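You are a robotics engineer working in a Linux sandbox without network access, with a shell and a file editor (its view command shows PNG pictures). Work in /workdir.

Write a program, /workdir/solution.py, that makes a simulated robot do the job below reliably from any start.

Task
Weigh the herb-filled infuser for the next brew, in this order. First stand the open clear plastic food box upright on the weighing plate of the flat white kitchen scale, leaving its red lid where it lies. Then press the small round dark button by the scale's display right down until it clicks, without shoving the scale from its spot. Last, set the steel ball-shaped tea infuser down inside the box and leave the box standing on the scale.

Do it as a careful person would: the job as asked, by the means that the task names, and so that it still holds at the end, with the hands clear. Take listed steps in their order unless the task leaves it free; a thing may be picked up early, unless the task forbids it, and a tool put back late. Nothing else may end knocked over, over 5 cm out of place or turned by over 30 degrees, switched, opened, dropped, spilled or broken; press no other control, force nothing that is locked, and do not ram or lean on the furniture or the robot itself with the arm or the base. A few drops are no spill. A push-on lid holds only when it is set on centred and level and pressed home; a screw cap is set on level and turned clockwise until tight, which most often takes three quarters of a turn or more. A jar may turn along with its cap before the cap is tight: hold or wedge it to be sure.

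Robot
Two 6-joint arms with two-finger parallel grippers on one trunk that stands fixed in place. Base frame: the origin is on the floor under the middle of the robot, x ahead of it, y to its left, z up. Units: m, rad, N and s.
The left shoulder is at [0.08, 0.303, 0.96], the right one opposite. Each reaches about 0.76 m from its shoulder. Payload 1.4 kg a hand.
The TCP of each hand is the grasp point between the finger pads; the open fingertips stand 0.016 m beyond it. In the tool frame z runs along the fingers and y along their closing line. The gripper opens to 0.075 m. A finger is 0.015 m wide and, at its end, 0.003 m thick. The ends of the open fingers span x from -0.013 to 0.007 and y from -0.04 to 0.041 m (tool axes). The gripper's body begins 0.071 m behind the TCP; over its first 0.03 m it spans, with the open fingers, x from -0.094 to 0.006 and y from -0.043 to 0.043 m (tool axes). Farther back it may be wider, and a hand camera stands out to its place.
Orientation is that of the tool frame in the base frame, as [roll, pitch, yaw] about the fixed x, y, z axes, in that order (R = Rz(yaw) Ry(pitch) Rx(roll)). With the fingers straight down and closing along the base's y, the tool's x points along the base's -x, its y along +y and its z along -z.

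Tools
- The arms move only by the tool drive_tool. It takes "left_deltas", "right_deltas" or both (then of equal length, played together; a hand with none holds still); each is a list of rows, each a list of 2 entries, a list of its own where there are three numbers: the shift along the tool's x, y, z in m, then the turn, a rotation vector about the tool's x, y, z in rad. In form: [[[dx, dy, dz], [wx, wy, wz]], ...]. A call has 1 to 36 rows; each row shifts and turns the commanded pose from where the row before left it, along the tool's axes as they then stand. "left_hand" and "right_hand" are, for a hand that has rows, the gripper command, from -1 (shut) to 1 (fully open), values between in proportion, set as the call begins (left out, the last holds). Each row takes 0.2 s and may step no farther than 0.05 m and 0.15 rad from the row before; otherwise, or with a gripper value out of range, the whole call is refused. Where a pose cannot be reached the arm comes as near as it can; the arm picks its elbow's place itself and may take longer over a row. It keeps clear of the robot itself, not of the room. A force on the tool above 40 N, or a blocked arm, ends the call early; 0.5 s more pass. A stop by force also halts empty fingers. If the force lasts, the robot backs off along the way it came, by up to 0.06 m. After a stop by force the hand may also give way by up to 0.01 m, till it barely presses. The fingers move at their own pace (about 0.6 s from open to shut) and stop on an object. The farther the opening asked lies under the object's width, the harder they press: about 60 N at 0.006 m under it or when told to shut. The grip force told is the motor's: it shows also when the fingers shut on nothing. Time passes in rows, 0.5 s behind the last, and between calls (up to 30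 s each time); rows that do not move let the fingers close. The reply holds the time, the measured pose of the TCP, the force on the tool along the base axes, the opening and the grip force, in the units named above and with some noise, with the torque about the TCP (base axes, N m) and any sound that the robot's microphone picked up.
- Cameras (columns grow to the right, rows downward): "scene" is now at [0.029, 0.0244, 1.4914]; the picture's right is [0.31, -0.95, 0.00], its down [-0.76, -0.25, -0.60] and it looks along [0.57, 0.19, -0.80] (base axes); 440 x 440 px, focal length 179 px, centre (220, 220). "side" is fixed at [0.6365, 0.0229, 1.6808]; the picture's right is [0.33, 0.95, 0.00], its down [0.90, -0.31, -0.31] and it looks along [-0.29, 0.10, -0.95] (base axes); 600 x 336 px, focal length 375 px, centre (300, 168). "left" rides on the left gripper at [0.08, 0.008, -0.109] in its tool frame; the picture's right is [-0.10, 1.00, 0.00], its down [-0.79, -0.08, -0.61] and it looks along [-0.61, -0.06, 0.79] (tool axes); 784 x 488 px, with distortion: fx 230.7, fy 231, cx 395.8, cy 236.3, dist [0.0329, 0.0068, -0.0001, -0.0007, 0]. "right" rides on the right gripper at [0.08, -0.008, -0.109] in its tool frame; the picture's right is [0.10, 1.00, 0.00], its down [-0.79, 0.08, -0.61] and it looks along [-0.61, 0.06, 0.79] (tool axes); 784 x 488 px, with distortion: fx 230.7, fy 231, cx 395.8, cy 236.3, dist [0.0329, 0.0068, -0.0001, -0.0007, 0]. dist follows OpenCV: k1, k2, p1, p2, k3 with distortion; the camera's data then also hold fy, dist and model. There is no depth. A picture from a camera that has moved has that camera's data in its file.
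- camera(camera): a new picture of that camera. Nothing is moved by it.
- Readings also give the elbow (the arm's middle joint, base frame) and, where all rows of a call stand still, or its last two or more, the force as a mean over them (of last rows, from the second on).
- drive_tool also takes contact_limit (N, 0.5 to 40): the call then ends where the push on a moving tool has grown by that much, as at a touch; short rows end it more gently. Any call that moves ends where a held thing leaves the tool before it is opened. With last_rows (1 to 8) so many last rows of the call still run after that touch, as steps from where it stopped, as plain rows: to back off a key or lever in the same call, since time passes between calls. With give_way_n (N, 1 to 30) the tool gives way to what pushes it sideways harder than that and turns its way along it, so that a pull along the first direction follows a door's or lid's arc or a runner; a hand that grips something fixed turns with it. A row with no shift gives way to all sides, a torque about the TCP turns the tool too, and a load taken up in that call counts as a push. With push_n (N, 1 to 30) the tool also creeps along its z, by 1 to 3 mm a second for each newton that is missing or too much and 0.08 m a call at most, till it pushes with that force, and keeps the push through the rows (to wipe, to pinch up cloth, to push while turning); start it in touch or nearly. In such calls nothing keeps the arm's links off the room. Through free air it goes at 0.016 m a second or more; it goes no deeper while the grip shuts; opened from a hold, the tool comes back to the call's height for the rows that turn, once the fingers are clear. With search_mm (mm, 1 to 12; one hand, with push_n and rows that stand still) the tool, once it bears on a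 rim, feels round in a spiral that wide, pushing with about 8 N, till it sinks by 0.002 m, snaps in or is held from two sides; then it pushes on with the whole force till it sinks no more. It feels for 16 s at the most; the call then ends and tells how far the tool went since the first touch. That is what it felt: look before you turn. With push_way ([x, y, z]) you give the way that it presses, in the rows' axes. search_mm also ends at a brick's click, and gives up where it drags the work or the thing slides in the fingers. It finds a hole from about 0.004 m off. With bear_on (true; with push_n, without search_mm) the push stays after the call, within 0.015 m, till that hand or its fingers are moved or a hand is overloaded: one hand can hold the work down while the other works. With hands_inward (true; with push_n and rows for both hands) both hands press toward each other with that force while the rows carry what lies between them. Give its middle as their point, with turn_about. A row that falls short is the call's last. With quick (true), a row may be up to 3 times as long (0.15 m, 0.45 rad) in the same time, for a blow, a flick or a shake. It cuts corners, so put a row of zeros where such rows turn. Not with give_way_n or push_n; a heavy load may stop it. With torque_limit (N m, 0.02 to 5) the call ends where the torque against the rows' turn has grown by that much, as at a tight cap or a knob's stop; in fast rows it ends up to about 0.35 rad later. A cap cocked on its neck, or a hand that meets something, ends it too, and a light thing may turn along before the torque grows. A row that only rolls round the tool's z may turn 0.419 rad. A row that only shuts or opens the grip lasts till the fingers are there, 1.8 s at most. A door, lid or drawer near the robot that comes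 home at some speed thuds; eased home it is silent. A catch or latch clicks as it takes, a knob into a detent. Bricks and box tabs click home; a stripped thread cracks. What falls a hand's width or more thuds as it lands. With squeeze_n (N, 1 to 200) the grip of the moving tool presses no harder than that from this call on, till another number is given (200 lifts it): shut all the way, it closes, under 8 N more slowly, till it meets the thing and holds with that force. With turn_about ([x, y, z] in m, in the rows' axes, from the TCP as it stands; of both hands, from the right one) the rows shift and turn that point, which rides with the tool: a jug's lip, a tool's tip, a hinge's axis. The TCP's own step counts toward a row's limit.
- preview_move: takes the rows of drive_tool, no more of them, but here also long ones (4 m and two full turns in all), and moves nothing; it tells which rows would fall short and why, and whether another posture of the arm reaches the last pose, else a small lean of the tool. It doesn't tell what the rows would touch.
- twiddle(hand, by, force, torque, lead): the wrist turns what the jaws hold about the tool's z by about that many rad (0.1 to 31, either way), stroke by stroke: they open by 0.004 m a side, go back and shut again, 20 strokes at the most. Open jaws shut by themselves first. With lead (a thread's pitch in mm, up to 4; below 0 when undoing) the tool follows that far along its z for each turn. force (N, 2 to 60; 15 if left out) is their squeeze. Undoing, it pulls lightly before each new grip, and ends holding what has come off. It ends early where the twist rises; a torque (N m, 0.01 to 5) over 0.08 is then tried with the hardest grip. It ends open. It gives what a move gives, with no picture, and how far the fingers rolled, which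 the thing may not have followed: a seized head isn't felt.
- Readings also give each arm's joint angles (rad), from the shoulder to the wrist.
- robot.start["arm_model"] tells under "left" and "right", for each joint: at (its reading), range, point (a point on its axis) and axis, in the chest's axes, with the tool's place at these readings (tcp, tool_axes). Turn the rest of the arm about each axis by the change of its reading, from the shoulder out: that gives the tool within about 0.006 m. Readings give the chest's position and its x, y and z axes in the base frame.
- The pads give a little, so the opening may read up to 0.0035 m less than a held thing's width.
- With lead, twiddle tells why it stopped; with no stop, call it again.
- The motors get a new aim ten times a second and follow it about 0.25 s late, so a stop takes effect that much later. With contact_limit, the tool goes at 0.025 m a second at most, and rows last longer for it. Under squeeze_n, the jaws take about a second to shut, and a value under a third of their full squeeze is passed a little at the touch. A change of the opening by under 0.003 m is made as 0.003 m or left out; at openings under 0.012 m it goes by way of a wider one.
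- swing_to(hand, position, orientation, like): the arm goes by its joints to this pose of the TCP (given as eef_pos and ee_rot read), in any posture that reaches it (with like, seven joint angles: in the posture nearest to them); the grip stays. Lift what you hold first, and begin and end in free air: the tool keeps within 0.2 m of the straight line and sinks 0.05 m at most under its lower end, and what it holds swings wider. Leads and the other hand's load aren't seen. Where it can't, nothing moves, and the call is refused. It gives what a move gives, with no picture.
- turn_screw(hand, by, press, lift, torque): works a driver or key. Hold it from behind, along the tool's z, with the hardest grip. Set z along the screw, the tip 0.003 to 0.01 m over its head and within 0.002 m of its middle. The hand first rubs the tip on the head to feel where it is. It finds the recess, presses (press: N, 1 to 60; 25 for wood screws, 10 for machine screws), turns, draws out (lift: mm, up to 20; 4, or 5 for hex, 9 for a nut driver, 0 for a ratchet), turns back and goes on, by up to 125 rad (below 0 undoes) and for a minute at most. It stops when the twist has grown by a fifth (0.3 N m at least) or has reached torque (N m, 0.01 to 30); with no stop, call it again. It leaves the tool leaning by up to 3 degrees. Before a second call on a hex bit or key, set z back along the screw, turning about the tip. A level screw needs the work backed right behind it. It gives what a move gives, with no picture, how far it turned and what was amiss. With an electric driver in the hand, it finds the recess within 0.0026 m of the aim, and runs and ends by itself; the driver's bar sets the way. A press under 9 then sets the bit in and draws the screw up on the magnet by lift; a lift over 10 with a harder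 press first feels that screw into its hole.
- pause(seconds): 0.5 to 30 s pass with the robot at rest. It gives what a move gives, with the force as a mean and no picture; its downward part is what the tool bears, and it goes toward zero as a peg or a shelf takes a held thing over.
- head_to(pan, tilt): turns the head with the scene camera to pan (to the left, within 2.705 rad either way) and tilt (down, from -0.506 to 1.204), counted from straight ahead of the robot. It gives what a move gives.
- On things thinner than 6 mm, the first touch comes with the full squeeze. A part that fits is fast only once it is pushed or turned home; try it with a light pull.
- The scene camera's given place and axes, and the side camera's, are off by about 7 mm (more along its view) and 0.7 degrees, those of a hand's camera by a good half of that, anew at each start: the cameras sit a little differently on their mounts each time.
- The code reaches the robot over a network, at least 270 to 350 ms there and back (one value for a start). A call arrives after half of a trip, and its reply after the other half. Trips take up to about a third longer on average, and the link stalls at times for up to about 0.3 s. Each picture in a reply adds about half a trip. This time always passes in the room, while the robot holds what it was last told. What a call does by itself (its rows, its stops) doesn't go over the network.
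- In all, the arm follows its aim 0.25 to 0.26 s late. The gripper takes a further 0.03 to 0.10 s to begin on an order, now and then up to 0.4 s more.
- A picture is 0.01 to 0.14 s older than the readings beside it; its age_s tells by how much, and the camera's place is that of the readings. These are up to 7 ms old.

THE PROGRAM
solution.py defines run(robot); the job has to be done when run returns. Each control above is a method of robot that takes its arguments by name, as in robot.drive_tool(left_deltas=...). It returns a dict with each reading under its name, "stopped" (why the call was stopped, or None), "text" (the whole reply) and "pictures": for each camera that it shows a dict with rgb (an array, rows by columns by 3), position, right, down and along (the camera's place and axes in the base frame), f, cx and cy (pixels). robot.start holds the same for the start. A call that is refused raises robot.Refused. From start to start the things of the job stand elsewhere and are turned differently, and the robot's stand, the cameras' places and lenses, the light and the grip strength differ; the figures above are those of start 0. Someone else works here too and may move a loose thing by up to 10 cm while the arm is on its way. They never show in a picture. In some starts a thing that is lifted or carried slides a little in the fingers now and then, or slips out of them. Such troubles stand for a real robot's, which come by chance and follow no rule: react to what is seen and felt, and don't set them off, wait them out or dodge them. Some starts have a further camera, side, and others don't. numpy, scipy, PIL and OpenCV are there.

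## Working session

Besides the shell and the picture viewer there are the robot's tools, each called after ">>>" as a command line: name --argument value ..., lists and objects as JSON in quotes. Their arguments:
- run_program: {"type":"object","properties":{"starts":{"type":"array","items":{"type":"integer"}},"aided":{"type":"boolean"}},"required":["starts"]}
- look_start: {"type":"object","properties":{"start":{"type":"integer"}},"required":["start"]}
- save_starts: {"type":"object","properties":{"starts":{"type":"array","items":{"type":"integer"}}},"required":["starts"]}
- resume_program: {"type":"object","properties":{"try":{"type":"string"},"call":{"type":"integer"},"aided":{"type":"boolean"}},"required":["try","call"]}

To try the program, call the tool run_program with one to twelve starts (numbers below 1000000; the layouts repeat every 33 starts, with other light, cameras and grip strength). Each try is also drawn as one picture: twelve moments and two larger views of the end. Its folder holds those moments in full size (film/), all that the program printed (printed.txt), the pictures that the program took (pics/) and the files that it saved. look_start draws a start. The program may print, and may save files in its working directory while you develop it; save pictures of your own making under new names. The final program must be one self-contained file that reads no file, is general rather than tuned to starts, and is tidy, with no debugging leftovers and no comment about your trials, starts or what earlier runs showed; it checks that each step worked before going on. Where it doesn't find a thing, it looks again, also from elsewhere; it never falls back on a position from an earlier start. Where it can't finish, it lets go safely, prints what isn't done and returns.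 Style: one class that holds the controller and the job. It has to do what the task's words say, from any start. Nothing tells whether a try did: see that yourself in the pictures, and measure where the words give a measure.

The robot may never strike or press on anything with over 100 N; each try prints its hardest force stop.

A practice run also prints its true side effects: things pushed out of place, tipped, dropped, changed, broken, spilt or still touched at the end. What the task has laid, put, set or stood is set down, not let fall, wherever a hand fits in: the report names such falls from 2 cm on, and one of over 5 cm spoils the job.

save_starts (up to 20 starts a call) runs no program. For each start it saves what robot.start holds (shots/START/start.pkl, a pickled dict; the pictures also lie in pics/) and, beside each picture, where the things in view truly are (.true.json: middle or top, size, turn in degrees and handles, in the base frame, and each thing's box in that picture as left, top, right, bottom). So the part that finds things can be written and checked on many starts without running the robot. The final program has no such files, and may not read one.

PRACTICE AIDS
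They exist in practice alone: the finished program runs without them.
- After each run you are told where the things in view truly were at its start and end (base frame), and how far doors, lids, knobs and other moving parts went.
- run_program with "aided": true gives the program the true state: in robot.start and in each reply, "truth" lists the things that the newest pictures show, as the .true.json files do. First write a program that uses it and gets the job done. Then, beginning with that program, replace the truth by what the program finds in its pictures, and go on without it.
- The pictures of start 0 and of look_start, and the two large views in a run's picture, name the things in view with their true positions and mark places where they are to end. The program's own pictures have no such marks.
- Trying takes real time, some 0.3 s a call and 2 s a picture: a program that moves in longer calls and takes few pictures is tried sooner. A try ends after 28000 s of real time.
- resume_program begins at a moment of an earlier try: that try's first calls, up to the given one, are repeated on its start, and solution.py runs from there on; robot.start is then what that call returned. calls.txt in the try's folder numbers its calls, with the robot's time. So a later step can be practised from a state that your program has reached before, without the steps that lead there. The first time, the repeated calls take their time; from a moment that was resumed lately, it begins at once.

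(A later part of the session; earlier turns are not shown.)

```bash
cd /workdir; cut -c1-170 runs/009_start0/trace.txt
```

```text
1 l t=5 n8 d207 {'left_hand': 1.0} p=[239, 520, 989] t0 sp111 F=[0, 0, 0] w=75.0
2 r t=9 n18 d604 {'right_hand': 1.0} p=[242, -522, 988] t0 sp108 F=[4, -3, 1] w=75.0
3 head_to
4 camera scene
   T box [440, 355, 732] 49.0 0; infuser [584, -88, 720] -127.0 0; scale [494, 69, 711] -92.0 0;
   # scale [489, 79, 720] y-2 l0.0 s1.00 m1.00
   # BOX [439, 365, 702] y51 l0.0 s1.00 m0.72 s0.69 m0.00 s0.71 m0.00
   # ball [577, -78, 702] y0 l0.0 s1.00 m1.00
5 camera left
   T box [440, 355, 732] 49.0 0; infuser [584, -88, 720] -127.0 0; scale [494, 69, 711] -92.0 0;
   # tips [7, -1, -4]
   # located [3, 12, 1] [-1.1  0.1  1.1]
   # bias [-0.1  0.2  0.   0.6  0.6 -1.2] shift [2, 15, 1]
6 l t=17 n14 d505 {'left_hand': 1.0} p=[403, 123, 868] t26 sp181 F=[0, 0, 2] w=75.0
7 camera left
   T box [440, 355, 732] 49.0 0; infuser [584, -88, 720] -127.0 0; scale [494, 69, 711] -92.0 0;
   # located [-3, -2, 1] [ 0.5 -0.3  0.4]
   # bias [-0.3  0.3  0.4  0.1  0.3 -1.5] shift [0, 15, 4]
8 l t=21 n14 d506 {'left_hand': 1.0} p=[242, 531, 988] t2 sp107 F=[1, 0, -2] w=75.0
9 camera right
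   T box [440, 355, 732] 49.0 0; infuser [584, -88, 720] -127.0 0; scale [494, 69, 711] -92.0 0;
   # tips [2, 0, -2]
   # located [2, 21, -3] [ 2.   1.2 -1.3]
   # bias [-0.4 -0.2  0.2  2.4 -0.5  0.9] shift [7, 15, -8]
10 r t=27 n19 d645 {'right_hand': 1.0} p=[414, 13, 873] t27 sp115 F=[2, 0, 1] w=75.0
11 camera right
   T box [440, 355, 732] 49.0 0; infuser [584, -88, 720] -127.0 0; scale [494, 69, 711] -92.0 0;
   # located [-2, -5, 4] [-0.7 -0.2 -0.4]
   # bias [-0.3 -0.9  0.6  2.8 -0.2  1.1] shift [8, 11, -7]
12 r t=33 n19 d645 {'right_hand': 1.0} p=[236, -498, 988] t3 sp109 F=[2, -1, -1] w=75.0
13 camera scene
   T box [440, 355, 732] 49.0 0; infuser [584, -88, 720] -127.0 0; scale [494, 69, 711] -92.0 0;
   # scale [489, 79, 720] y-2 l0.0 s1.00 m1.00
   # BOX [438, 365, 702] y51 l0.0 s1.00 m0.68 s0.69 m0.00 s0.67 m0.00
   # ball [577, -77, 702] y0 l0.0 s1.00 m1.00
   # PLAN box left c0.2 grip [0, -40, 49] t15 goal [507, 78, 720] y-40 l0.0
14 l t=40 n12 d344 {'left_hand': 0.07} p=[472, 340, 851] t16 sp111 F=[-6, 0, 1] w=40.0
15 camera left
   T box [440, 355, 732] 49.0 0; infuser [584, -88, 720] -127.0 0; scale [494, 69, 711] -92.0 0;
   # located [1, 0, 2] [-0.7 -0.2  0.2]
   # box [438, 365, 700] y49 l0.7 s0.43 m1.00 s0.43 m1.00
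16 l t=42 n4 d44  p=[473, 339, 811] t17 sp120 F=[1, 0, 1] w=40.0
17 l t=43 n2 d11  p=[470, 339, 800] t16 sp125 F=[-1, 0, 2] w=40.0
18 camera left
   T box [440, 355, 732] 49.0 0; infuser [584, -88, 720] -127.0 0; scale [494, 69, 711] -92.0 0;
   # located [1, 1, 1] [-0.2  0.1  0.1]
   # box [438, 365, 702] y49 l1.0 s0.45 m1.00 s0.45 m1.00
   # goal box [469, 338, 750] t15
19 l t=46 n2 d14  p=[469, 339, 784] t16 sp126 F=[-4, 0, 1] w=40.0
20 l t=47 n2 d8  p=[472, 339, 779] t16 sp126 F=[-4, 0, 1] w=40.0
21 l t=48 n1 d4  p=[472, 339, 776] t16 sp127 F=[1, 0, 3] w=40.0
22 l t=49 n1 d3  p=[469, 338, 774] t16 sp130 F=[1, 0, 2] w=40.0
23 l t=50 n3 d20  p=[469, 339, 754] t16 sp132 F=[-2, 0, 2] w=40.0
24 l t=51 n1 d4  p=[470, 339, 751] t16 sp132 F=[1, 0, 2] w=40.0
25 l t=54 n1 d0 {'squeeze_n': 20, 'left_hand': -1.0} p=[468, 339, 749] t16 sp133 F=[-1, 1, 2] w=7.0
26 l t=56 n5 d52  p=[461, 339, 788] t16 sp128 F=[-1, 0, -3] w=6.2
27 l t=59 n10 d133  p=[474, 207, 789] t17 sp122 F=[-9, 3, 1] w=6.2
28 l t=60 n3 d28  p=[470, 209, 805] t16 sp117 F=[0, 0, -4] w=6.2
29 l t=64 n12 d162  p=[480, 49, 808] t16 sp57 F=[-7, 4, -1] w=6.2
30 camera left
   T box [509, 70, 788] -40.0 3; infuser [584, -88, 720] -127.0 0; scale [494, 69, 711] -92.0 0;
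   # located [-2, 0, -4] [ 0.4 -0.7 -0.1]
   # scale [490, 78, 718] y-2 l0.2 s0.50 m0.97
31 l t=66 n1 d8  p=[477, 50, 797] t15 sp56 F=[-6, 4, -1] w=6.2
32 l t=67 n1 d7  p=[484, 46, 793] t16 sp51 F=[-12, 7, 0] w=6.2
33 camera left
   T box [514, 63, 776] -41.0 4; infuser [584, -88, 720] -127.0 0; scale [494, 69, 711] -92.0 0;
   # located [-1, -1, 1] [ 0.1  0.  -0.3]
   # scale [490, 79, 718] y-2 l0.1 s0.45 m0.99
   # goal scale [482, 47, 767] t15
34 l t=69 n2 d17  p=[481, 46, 779] t16 sp55 F=[0, -1, 0] w=6.2
35 l t=70 n1 d7  p=[482, 46, 773] t16 sp56 F=[-1, 1, 1] w=6.2
36 l t=71 n2 d10  p=[483, 45, 769] t16 sp57 F=[0, -1, 2] w=6.2
37 l t=73 n1 d0 {'left_hand': 0.07} p=[483, 44, 770] t16 sp56 F=[1, -1, 0] w=40.3
38 l t=75 n7 d79  p=[478, 48, 827] t15 sp45 F=[-3, 1, -3] w=40.3
39 l t=80 n21 d635 {'left_hand': 1.0} p=[241, 532, 994] t0 sp109 F=[-1, -1, -2] w=75.0
40 camera scene
   T box [514, 63, 750] -40.0 0; infuser [584, -88, 720] -127.0 0; scale [494, 69, 711] -92.0 0;
   # scale [490, 79, 720] y-2 l0.0 s1.00 m0.99
   # BOX [505, 72, 720] y141 l0.0 s1.00 m0.72 s0.54 m0.96 s0.54 m0.96
   # ball [577, -78, 702] y0 l0.0 s1.00 m1.00
41 l t=87 n16 d637 {'left_hand': -1.0} p=[401, 26, 842] t8 sp62 F=[-9, 7, 0] w=0.6
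42 camera left
   T box [514, 63, 750] -40.0 0; infuser [584, -88, 720] -127.0 0; scale [494, 69, 711] -92.0 0;
   # located [0, -1, -1] [ 0.1 -0.1  0. ]
   # button [402, 28, 723] y-2 l0.0 s1.00 m1.00
43 l t=90 n6 d70  p=[404, 21, 775] t9 sp73 F=[-2, 0, 1] w=0.6
44 l t=91 n2 d10  p=[402, 24, 766] t9 sp77 F=[2, -3, 1] w=0.6
45 l t=92 n1 d2  p=[403, 26, 764] t8 sp77 F=[0, -2, 0] w=0.6
46 camera left
   T box [514, 63, 750] -40.0 0; infuser [584, -88, 720] -127.0 0; scale [494, 69, 711] -92.0 0;
   # located [2, -1, 0] [-0.2 -0.1 -0. ]
   # button [402, 27, 723] y-2 l0.0 s1.00 m1.00
   # goal button [403, 26, 739] t8
47 l t=94 n2 d15  p=[404, 27, 751] t9 sp81 F=[0, -1, 1] w=0.6
48 l t=95 n1 d3  p=[403, 27, 748] t9 sp82 F=[0, 0, 2] w=0.6
49 l t=96 n1 d3  p=[403, 27, 744] t9 sp82 F=[1, -1, 1] w=0.6
50 l t=97 n1 d3  p=[403, 27, 742] t9 sp81 F=[-1, 0, 2] w=0.6
51 l t=98 n1 d3  p=[403, 27, 739] t9 sp82 F=[-1, 1, 2] w=0.6
52 l t=99 n1 d3  p=[403, 27, 738] t9 sp82 F=[-5, 4, 4] w=0.6
53 l t=100 n1 d3  p=[403, 27, 737] t9 sp81 F=[-4, 2, 4] w=0.6 heard: click
54 l t=102 n4 d14  p=[403, 27, 736] t8 sp81 F=[-7, 5, 10] w=0.6
55 l t=105 n11 d125  p=[400, 31, 827] t7 sp66 F=[0, 1, -3] w=0.6
56 l t=106 n1 d11  p=[400, 31, 839] t7 sp64 F=[-1, -1, -2] w=0.6
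57 l t=110 n16 d621 {'left_hand': 1.0} p=[243, 529, 990] t1 sp108 F=[2, 0, -1] w=75.0
58 camera scene
   T box [514, 63, 750] -40.0 0; infuser [584, -88, 720] -127.0 0; scale [494, 69, 711] -92.0 0;
   # scale [490, 79, 720] y-2 l0.0 s1.00 m0.99
   # BOX [505, 72, 720] y141 l0.0 s1.00 m0.72 s0.52 m0.96 s0.54 m0.96
   # ball [577, -78, 702] y0 l0.0 s1.00 m1.00
   # PLAN ball right c0.2 pick [574, -79, 727] t23 end [506, 76, 749] t29
59 r t=117 n22 d644 {'right_hand': 1.0} p=[574, -78, 828] t23 sp28 F=[-13, -5, -1] w=75.0
60 camera right
   T box [514, 63, 750] -40.0 0; infuser [584, -88, 720] -127.0 0; scale [494, 69, 711] -92.0 0;
   # located [-4, 0, -2] [ 0.1 -0.1 -0.1]
   # ball [579, -77, 702] y0 l0.0 s1.00 m0.69
61 r t=119 n4 d38  p=[575, -77, 787] t23 sp31 F=[-8, -3, 1] w=75.0
62 r t=121 n2 d9  p=[579, -75, 782] t24 sp31 F=[-3, -1, 2] w=75.0
63 r t=122 n1 d6  p=[571, -79, 768] t23 sp35 F=[4, 2, 0] w=75.0
64 r t=123 n1 d8  p=[575, -78, 776] t23 sp33 F=[-7, -2, 0] w=75.0
65 camera right
   T box [514, 63, 750] -40.0 0; infuser [584, -88, 720] -127.0 0; scale [494, 69, 711] -92.0 0;
   # located [-1, 0, 2] [0.1 0.3 0.5]
   # ball [578, -78, 702] y0 l0.0 s1.00 m0.71
   # goal infuser [575, -79, 727] t23
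66 r t=125 n2 d20  p=[578, -74, 765] t24 sp32 F=[-6, -2, 2] w=75.0
67 r t=126 n2 d13  p=[577, -78, 754] t24 sp35 F=[-1, 0, 2] w=75.0
68 r t=127 n1 d3  p=[572, -80, 746] t23 sp38 F=[-8, -3, 2] w=75.0
69 r t=128 n1 d5  p=[574, -80, 751] t23 sp36 F=[-7, -2, 0] w=75.0
70 r t=130 n3 d21  p=[576, -79, 734] t23 sp35 F=[-7, -2, 2] w=75.0
71 r t=131 n1 d6  p=[577, -79, 730] t23 sp35 F=[-5, -1, 3] w=75.0
72 r t=132 n1 d3  p=[576, -79, 726] t24 sp37 F=[0, 0, 1] w=75.0
73 r t=135 n1 d0 {'squeeze_n': 25, 'right_hand': -1.0} p=[576, -79, 726] t24 sp37 F=[1, 1, 1] w=43.7
74 r t=138 n11 d130  p=[569, -83, 837] t22 sp23 F=[-3, -1, -2] w=43.7
75 r t=141 n11 d180  p=[506, 77, 845] t30 sp27 F=[-9, -8, -1] w=43.7
76 camera right
   T box [514, 63, 750] -40.0 0; infuser [516, 67, 838] -113.0 6; scale [494, 69, 711] -92.0 0;
   # located [3, -1, -2] [-0.2 -0.2 -0.5]
   # box [510, 75, 718] y139 l0.3 s0.94 m0.99 s0.94 m0.99
77 r t=143 n2 d18  p=[513, 80, 827] t31 sp32 F=[0, -1, 1] w=43.7
78 r t=144 n2 d9  p=[513, 80, 819] t31 sp34 F=[2, 1, 1] w=43.7
79 r t=145 n1 d2  p=[512, 79, 815] t31 sp36 F=[6, 4, 0] w=43.7
80 camera right
   T box [514, 63, 750] -40.0 0; infuser [518, 70, 809] -112.0 8; scale [494, 69, 711] -92.0 0;
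   # located [-1, 0, 0] [-0.1 -0.1 -0.1]
   # box [510, 75, 718] y139 l0.4 s0.91 m0.94 s0.91 m0.94
   # goal box [512, 78, 747] t31
81 r t=148 n3 d33  p=[513, 81, 782] t32 sp40 F=[5, 5, 1] w=43.7
82 r t=149 n2 d9  p=[513, 78, 774] t32 sp43 F=[6, 4, -1] w=43.7
83 r t=150 n1 d3  p=[511, 79, 772] t32 sp43 F=[2, 2, 2] w=43.7
84 r t=152 n3 d21  p=[513, 80, 754] t32 sp44 F=[-3, -3, 3] w=43.7
85 r t=152 n1 d6  p=[513, 80, 749] t33 sp46 F=[2, 0, 2] w=43.7
86 r t=154 n1 d3  p=[515, 80, 749] t33 sp47 F=[7, 6, 3] w=43.7
87 r t=155 n1 d0 {'right_hand': 0.44} p=[515, 81, 750] t33 sp46 F=[0, 1, 1] w=53.8
88 r t=158 n9 d102  p=[505, 73, 827] t30 sp37 F=[5, 5, -3] w=53.8
89 r t=159 n1 d12  p=[505, 74, 838] t30 sp34 F=[-1, 0, -2] w=53.8
90 r t=165 n27 d776 {'right_hand': 1.0} p=[236, -500, 986] t3 sp108 F=[6, -5, 2] w=74.8
91 camera scene
   T box [514, 63, 750] -40.0 0; infuser [522, 73, 743] -113.0 0; scale [494, 69, 711] -92.0 0;
   # scale [490, 79, 720] y-2 l0.0 s1.00 m0.99
   # BOX [505, 72, 720] y141 l0.0 s1.00 m0.72 s0.52 m0.96 s0.54 m0.96
   # ball [519, 75, 720] y0 l0.0 
```

View /workdir/runs/009_start0/film.png

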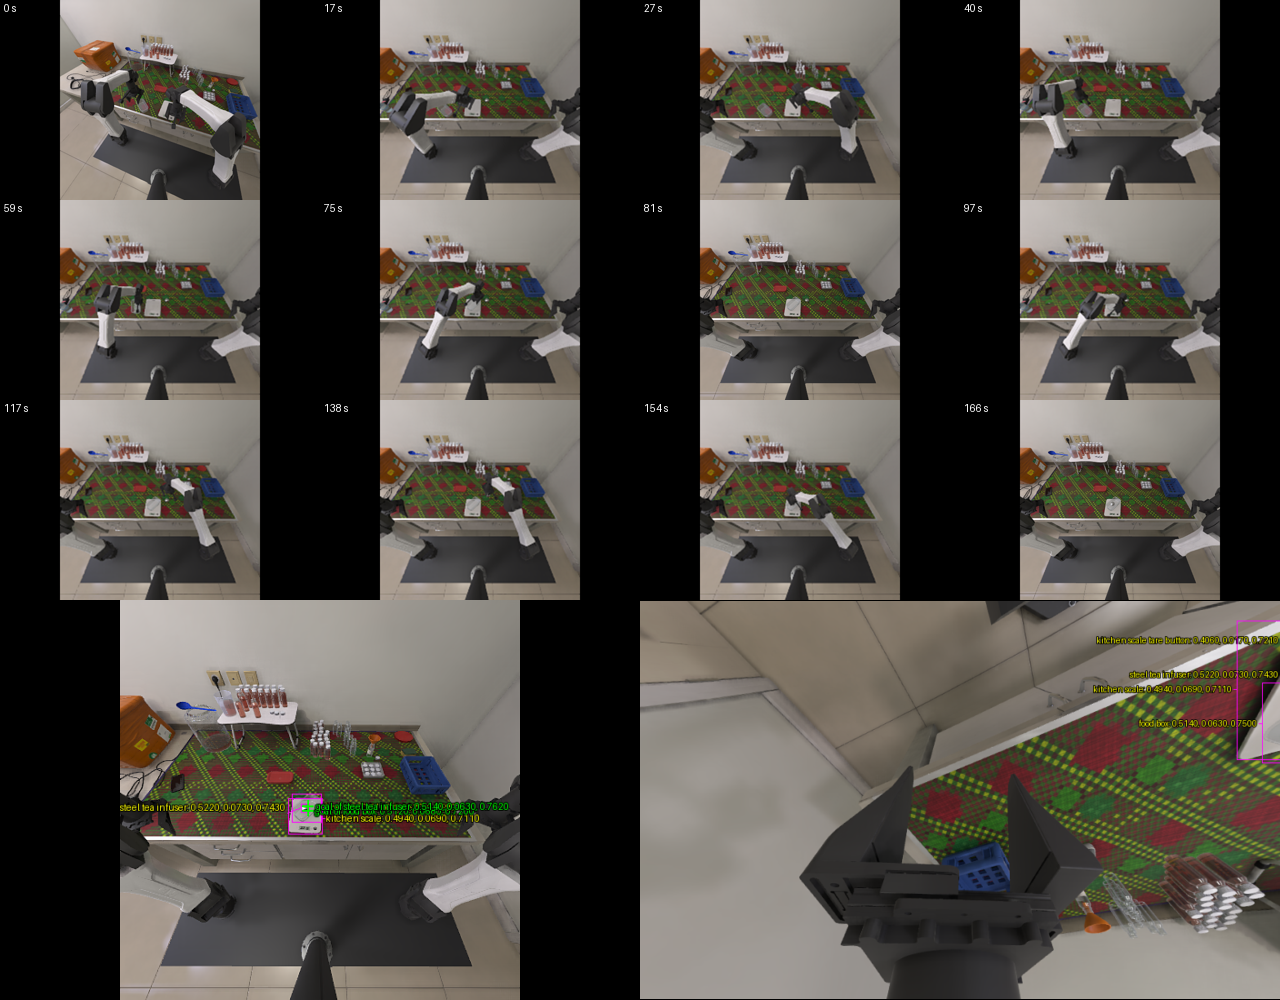

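```bash
cd /workdir && cat mk.sh && wc -l src/*.py && cat src/p0_head.py src/p1_geo.py
```

```text
cd /workdir; cat src/p[0-5]_*.py > final.py; cat final.py src/z_dev.py > solution.py; python3 -c "import solution"
   88 src/p0_head.py
  209 src/p1_geo.py
  228 src/p2_vis.py
  226 src/p3_find.py
  241 src/p4_plan.py
  359 src/p5_ctl.py
  125 src/x_job0.py
   24 src/x_job1.py
   79 src/z_dev.py
 1579 total
"""Weigh a tea infuser: box onto the scale, tare, infuser into the box.

The head camera's picture of the patterned cloth serves as a map.  Every
picture of a hand camera is matched against that map, which tells where the
hand truly is, and the things are found by fitting their outlines.  Lengths
are in m, angles in rad; a pose is a pair (position, 3 x 3 axes) and a spot is
(x, y, heading) on the counter.
"""
from types import SimpleNamespace

import cv2
import numpy as np
from scipy.optimize import least_squares, linprog
from scipy.spatial.transform import Rotation

UP = np.array([0.0, 0.0, 1.0])

# The counter, and the part of it that is mapped (far and near x, left and right y).
COUNTER = 0.702
MAP = (1.05, 0.21, 0.72, -0.72)
# White is about this much brighter than the cloth's strongest channel.
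WHITE_TO_CLOTH = 1.5
# Matching goes from coarse to fine: cell size, half patch and search in cells, tolerance.
MATCH_STAGES = ((0.006, 8, 8, 0.005), (0.003, 12, 5, 0.002), (0.003, 12, 3, 0.001))

# The things.  An outline is (half length, half width, corner radius).
SCALE_OUTLINE = (0.11, 0.085, 0.02)
SCALE_TOP = COUNTER + 0.018
PLATE = np.array([0.018, 0.0])
PLATE_HALF = np.array([0.070, 0.073])
PANEL = np.array([-0.086, -0.012])
PANEL_OUTLINE = (0.015, 0.056, 0.003)
BUTTON = np.array([-0.086, -0.0555])
BUTTON_RADIUS = 0.009
BUTTON_TOP = SCALE_TOP + 0.003
BOX_RIM = (0.081, 0.045, 0.025)
BOX_MOUTH = (0.075, 0.0395, 0.02)
BOX_WAIST = (0.076, 0.041, 0.02)
BOX_FOOT = (0.0725, 0.037, 0.022)
BOX_SOLE = (0.07, 0.035, 0.02)
BOX_HEIGHT = 0.061
BOX_FLOOR = 0.0045
BALL_RADIUS = 0.0225
BALL_HEIGHT = 0.037
LID_OUTLINE = (0.083, 0.048, 0.025)
LID_HEIGHT = 0.036

# The arm: links, and the limits of shoulder, elbow bend and the three wrist joints.
SIDE = {'left': 1.0, 'right': -1.0}
BASE = np.array([0.06, 0.30, 0.96])
SHOULDER, UPPER_ARM, FOREARM, WRIST = 0.02, 0.264, 0.2523, 0.074
WRIST_TO_TCP = np.array([0.0438, 0.0, 0.1663])
PITCH_ZERO = 0.24
LOW = np.array([-1.53, -1.0, -1.53, -1.53, -2.05])
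HIGH = np.array([2.05, 2.80, 1.53, 1.53, 2.05])
# The joints read wrong by about this much, but so that the TCP is nearly right in mid workspace.
JOINT_DOUBT = np.array([0.015, 0.015, 0.02, 0.07, 0.04, 0.07])
WORK_MIDDLE = (0.45, 0.25, 0.80)

# The hand.  A finger's sections are (z, x of its slanted back, thickness).
FULL_OPENING = 0.075
FINGER_EDGE = 0.006
FINGER = np.array([[0.016, -0.005, 0.0025], [0.0, -0.0185, 0.0058], [-0.02, -0.032, 0.009],
                   [-0.043, -0.050, 0.019], [-0.055, -0.070, 0.024], [-0.066, -0.095, 0.026]])
FINGER_POINTS = 2 * 21 * 4
PALM = np.array([[-0.095, -0.043, -0.090], [0.006, 0.043, -0.062]])
NECK = np.array([[-0.075, -0.030, -0.140], [-0.014, 0.030, -0.090]])
CAMERA_STALK = np.array([[-0.014, -0.012, -0.122], [0.065, 0.012, -0.108]])
CAMERA_BODY = np.array([[0.065, -0.026, -0.135], [0.105, 0.026, -0.098]])

# Moving.  The soft arm hangs about SAG under its aim after a rise, and shakes when stretched out.
SAG = 0.012
LEAST_SPARE = 0.007
PARK = (0.24, 0.52, 0.99)
HEAD_TILT = 0.95
LOOKOUTS = (('left', (0.57, 0.28)), ('right', (0.53, -0.25)), ('left', (0.62, 0.0)), ('right', (0.62, 0.0)))

# The job.  A grip has the opening to come and leave with, the squeeze, and the widths that mean a hold.
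BOX_GRIP = SimpleNamespace(opening=0.04, squeeze=20, widths=(0.002, 0.013))
BOX_GRIP_DEPTH = 0.012
BOX_DRAFT = 0.06
BALL_GRIP = SimpleNamespace(opening=0.054, squeeze=25, widths=(0.031, 0.05))
BALL_IN_HAND = np.array([-0.001, 0.0, 0.007])
PRESS_POINT = np.array([0.004, 0.0, 0.016])
HANDOVER = 3.0
HOPELESS = 35.0
MOST_ROUNDS = 16
MOST_TROUBLES = 8


# ---------------------------------------------------------------- geometry

def turn(axis, angle):
    """Rotation matrices about 'x', 'y' or 'z' for an array of angles."""
    angle = np.asarray(angle, float)
    i, j = {'x': (1, 2), 'y': (2, 0), 'z': (0, 1)}[axis]
    matrix = np.zeros(angle.shape + (3, 3)) + np.eye(3)
    matrix[..., i, i] = matrix[..., j, j] = np.cos(angle)
    matrix[..., j, i] = np.sin(angle)
    matrix[..., i, j] = -np.sin(angle)
    return matrix


def spin(vector):
    return Rotation.from_rotvec(vector).as_matrix()


def spin_of(matrix):
    return Rotation.from_matrix(matrix).as_rotvec()


def wrap(angle, period=2 * np.pi):
    return (angle + period / 2) % period - period / 2


def damped(miss):
    """Residuals under which outliers count for little."""
    return np.sign(miss) * np.sqrt(np.log1p(miss ** 2))


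def pointing(heading, tilt, roll=0.0):
    """Tool axes with the fingers down, leant by tilt so that they point toward heading."""
    return turn('z', heading) @ turn('y', np.pi - np.asarray(tilt)) @ turn('z', roll)


def upright(spot, height):
    """The pose of a thing that stands at a spot."""
    return np.array([spot[0], spot[1], height]), turn('z', spot[2])


def spot_of(pose):
    return np.array([*pose[0][:2], np.arctan2(pose[1][1, 0], pose[1][0, 0])])


def apart(pose, other):
    return np.linalg.norm(pose[0] - other[0])


def lean_of(pose):
    return np.arccos(np.clip(pose[1][2, 2], -1, 1))


def placed(points, position, axes):
    """Points of a body in the base frame, at one pose or many."""
    return points @ np.swapaxes(axes, -1, -2) + position[..., None, :]


def joined(outer, inner):
    """A pose, or many, given in the frame of an outer one."""
    return outer[0] + inner[0] @ outer[1].T, outer[1] @ inner[1]


def inverse(pose):
    return -pose[0] @ pose[1], pose[1].T


def raised(pose, height):
    return pose[0] + height * UP, pose[1]


def stand(points, spot, height):
    """Points of a thing that stands at a spot, in the base frame."""
    return points @ turn('z', spot[2]).T + [spot[0], spot[1], height]


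def relative_to(spot, height, points):
    return (points - [spot[0], spot[1], height]) @ turn('z', spot[2])


def ring(outline, height, steps=6):
    """Points round a rounded rectangle."""
    length, width, radius = outline
    angle = np.concatenate([np.linspace(k, k + 1, steps) for k in range(4)]) * np.pi / 2
    x = np.repeat([1, -1, -1, 1], steps) * (length - radius) + radius * np.cos(angle)
    y = np.repeat([1, 1, -1, -1], steps) * (width - radius) + radius * np.sin(angle)
    return np.stack([x, y, np.full_like(x, height)], -1)


def loop(outline):
    """Points round a rounded rectangle, along its straight sides too."""
    corners = ring(outline, 0.0)
    return np.linspace(corners, np.roll(corners, -1, 0), 12, endpoint=False, axis=1).reshape(-1, 3)


def beyond(outline, x, y):
    """Signed distance of points from a rounded rectangle, positive outside."""
    length, width, radius = outline
    a, b = np.abs(x) - length + radius, np.abs(y) - width + radius
    return np.hypot(np.maximum(a, 0), np.maximum(b, 0)) + np.minimum(np.maximum(a, b), 0) - radius


def outside(outline, spot, points):
    """Signed distance, seen from above, of points from an outline that lies at a spot."""
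    x, y, _ = np.moveaxis(relative_to(spot, 0.0, points), -1, 0)
    return beyond(outline, x, y)


def block(bounds, steps=2):
    """A lattice of points that fills a block."""
    return np.stack(np.meshgrid(*np.linspace(*bounds, steps).T), -1).reshape(-1, 3)


def finger_points(opening, side, sections=FINGER):
    """The four corners of each section of a finger, in tool axes."""
    return np.array([[x, side * (opening / 2 + y), z] for z, back, thickness in sections
                     for x in (FINGER_EDGE, back) for y in (0.0, thickness)])


def hand_points(opening):
    """Points on the fingers, the palm and the camera, in tool axes."""
    z = np.linspace(FINGER[0, 0], FINGER[-1, 0], 21)
    sections = np.stack([z] + [np.interp(-z, -FINGER[:, 0], FINGER[:, k]) for k in (1, 2)], -1)
    return np.vstack([finger_points(opening, 1, sections), finger_points(opening, -1, sections),
                      block(PALM, 4), block(CAMERA_STALK, 3), block(CAMERA_BODY, 3)])


def gap_to_box(points):
    """Distance of points, in the box's own frame, from its wall and rim."""
    x, y, z = np.moveaxis(points, -1, 0)
    taper = np.clip(1 - z / BOX_HEIGHT, 0, 1)
    inner = [mouth + taper * (foot - 0.002 - mouth) for mouth, foot in zip(BOX_MOUTH, BOX_FOOT)]
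    sideways = np.maximum(-beyond(inner, x, y), beyond(BOX_RIM, x, y))
    above = z - BOX_HEIGHT
    return np.hypot(np.maximum(sideways, 0), np.maximum(above, 0)) + np.minimum(np.maximum(sideways, above), 0)


def bearing(hand, position):
    """The heading from an arm's base to a place."""
    return np.arctan2(position[1] - BASE[1] * SIDE[hand], position[0] - BASE[0])


def joints_for(hand, position, axes, least_spare=0.0):
    """Joint angles for TCP poses, and how much of the arm's length is left over.  Where
    that is under the least, the angles are those of a pose that falls short."""
    wrist = position - axes @ WRIST_TO_TCP - BASE * [1, SIDE[hand], 1]
    yaw = np.arctan2(wrist[..., 1], wrist[..., 0])
    local = turn('z', -yaw) @ axes
    link = np.arctan2(local[..., 0, 2], local[..., 2, 2]) % (2 * np.pi)
    out = np.hypot(wrist[..., 0], wrist[..., 1]) - SHOULDER - WRIST * np.sin(link)
    up = wrist[..., 2] - WRIST * np.cos(link)
    spare = UPPER_ARM + FOREARM - np.hypot(out, up)
    span = UPPER_ARM + FOREARM - np.maximum(spare, least_spare)
    bend = np.arccos(np.clip((span ** 2 - UPPER_ARM ** 2 - FOREARM ** 2) / (2 * UPPER_ARM * FOREARM), -1, 1))
    shoulder = np.arctan2(out, up) - np.arctan2(FOREARM * np.sin(bend), UPPER_ARM + FOREARM * np.cos(bend))
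    joints = np.stack([yaw, shoulder, bend, link - shoulder - bend - PITCH_ZERO,
                       -np.arcsin(np.clip(local[..., 1, 2], -1, 1)),
                       np.arctan2(local[..., 1, 0], local[..., 1, 1])], -1)
    return joints, spare


def pose_for(hand, joints):
    """The TCP's pose at these joint angles."""
    yaw, shoulder, bend, pitch, swing, roll = joints
    angles = np.cumsum([shoulder, bend, pitch + PITCH_ZERO])
    links = np.array([UPPER_ARM, FOREARM, WRIST])
    wrist = turn('z', yaw) @ [SHOULDER + links @ np.sin(angles), 0, links @ np.cos(angles)]
    axes = turn('z', yaw) @ turn('y', angles[2]) @ turn('x', swing) @ turn('z', roll)
    return BASE * [1, SIDE[hand], 1] + wrist + axes @ WRIST_TO_TCP, axes


def true_pose(arm, joints):
    """Where an arm's TCP truly is at these joint readings."""
    position, axes = pose_for(arm.hand, joints + arm.bias)
    return position + arm.shift, axes @ arm.twist


def joint_readings(arm, position, axes):
    """The joint readings at which an arm's TCP is truly at these poses, and its spare length."""
    joints, spare = joints_for(arm.hand, position - arm.shift, axes @ arm.twist.T)
    return joints - arm.bias, spare


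def reach_margin(arm, position, axes):
    """How far poses lie within the arm's range; 0.1 rad at a joint counts as 0.015 m."""
    joints, spare = joint_readings(arm, position, axes)
    play = np.minimum(joints[..., 1:] - LOW, HIGH - joints[..., 1:]).min(-1)
    return np.minimum(spare, 0.15 * play)


def calibrate(arm, joints, pose):
    """Takes in that the TCP was truly at this pose at these joint readings.  The joints'
    offsets are fitted to all such sightings, and the newest is then met exactly."""
    arm.sightings = [old for old in arm.sightings if np.abs(old[0] - joints).max() > 0.1] + [(joints, pose)]
    middle = np.array(WORK_MIDDLE) * [1, SIDE[arm.hand], 1]
    at_middle = joints_for(arm.hand, middle, pointing(0.0, 0.0))[0]

    def misses(value):
        bias, shift = value[:6], value[6:]
        rows = [bias / JOINT_DOUBT, (pose_for(arm.hand, at_middle + bias)[0] + shift - middle) / 0.012]
        for reading, (position, axes) in arm.sightings:
            place, turned = pose_for(arm.hand, reading + bias)
            rows += [(place + shift - position) / 0.002, spin_of(turned @ axes.T) / 0.008]
        return np.concatenate(rows)

    arm.bias = least_squares(misses, np.zeros(9), x_scale=0.01).x[:6]
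    position, axes = pose_for(arm.hand, joints + arm.bias)
    arm.shift, arm.twist = pose[0] - position, axes.T @ pose[1]
```

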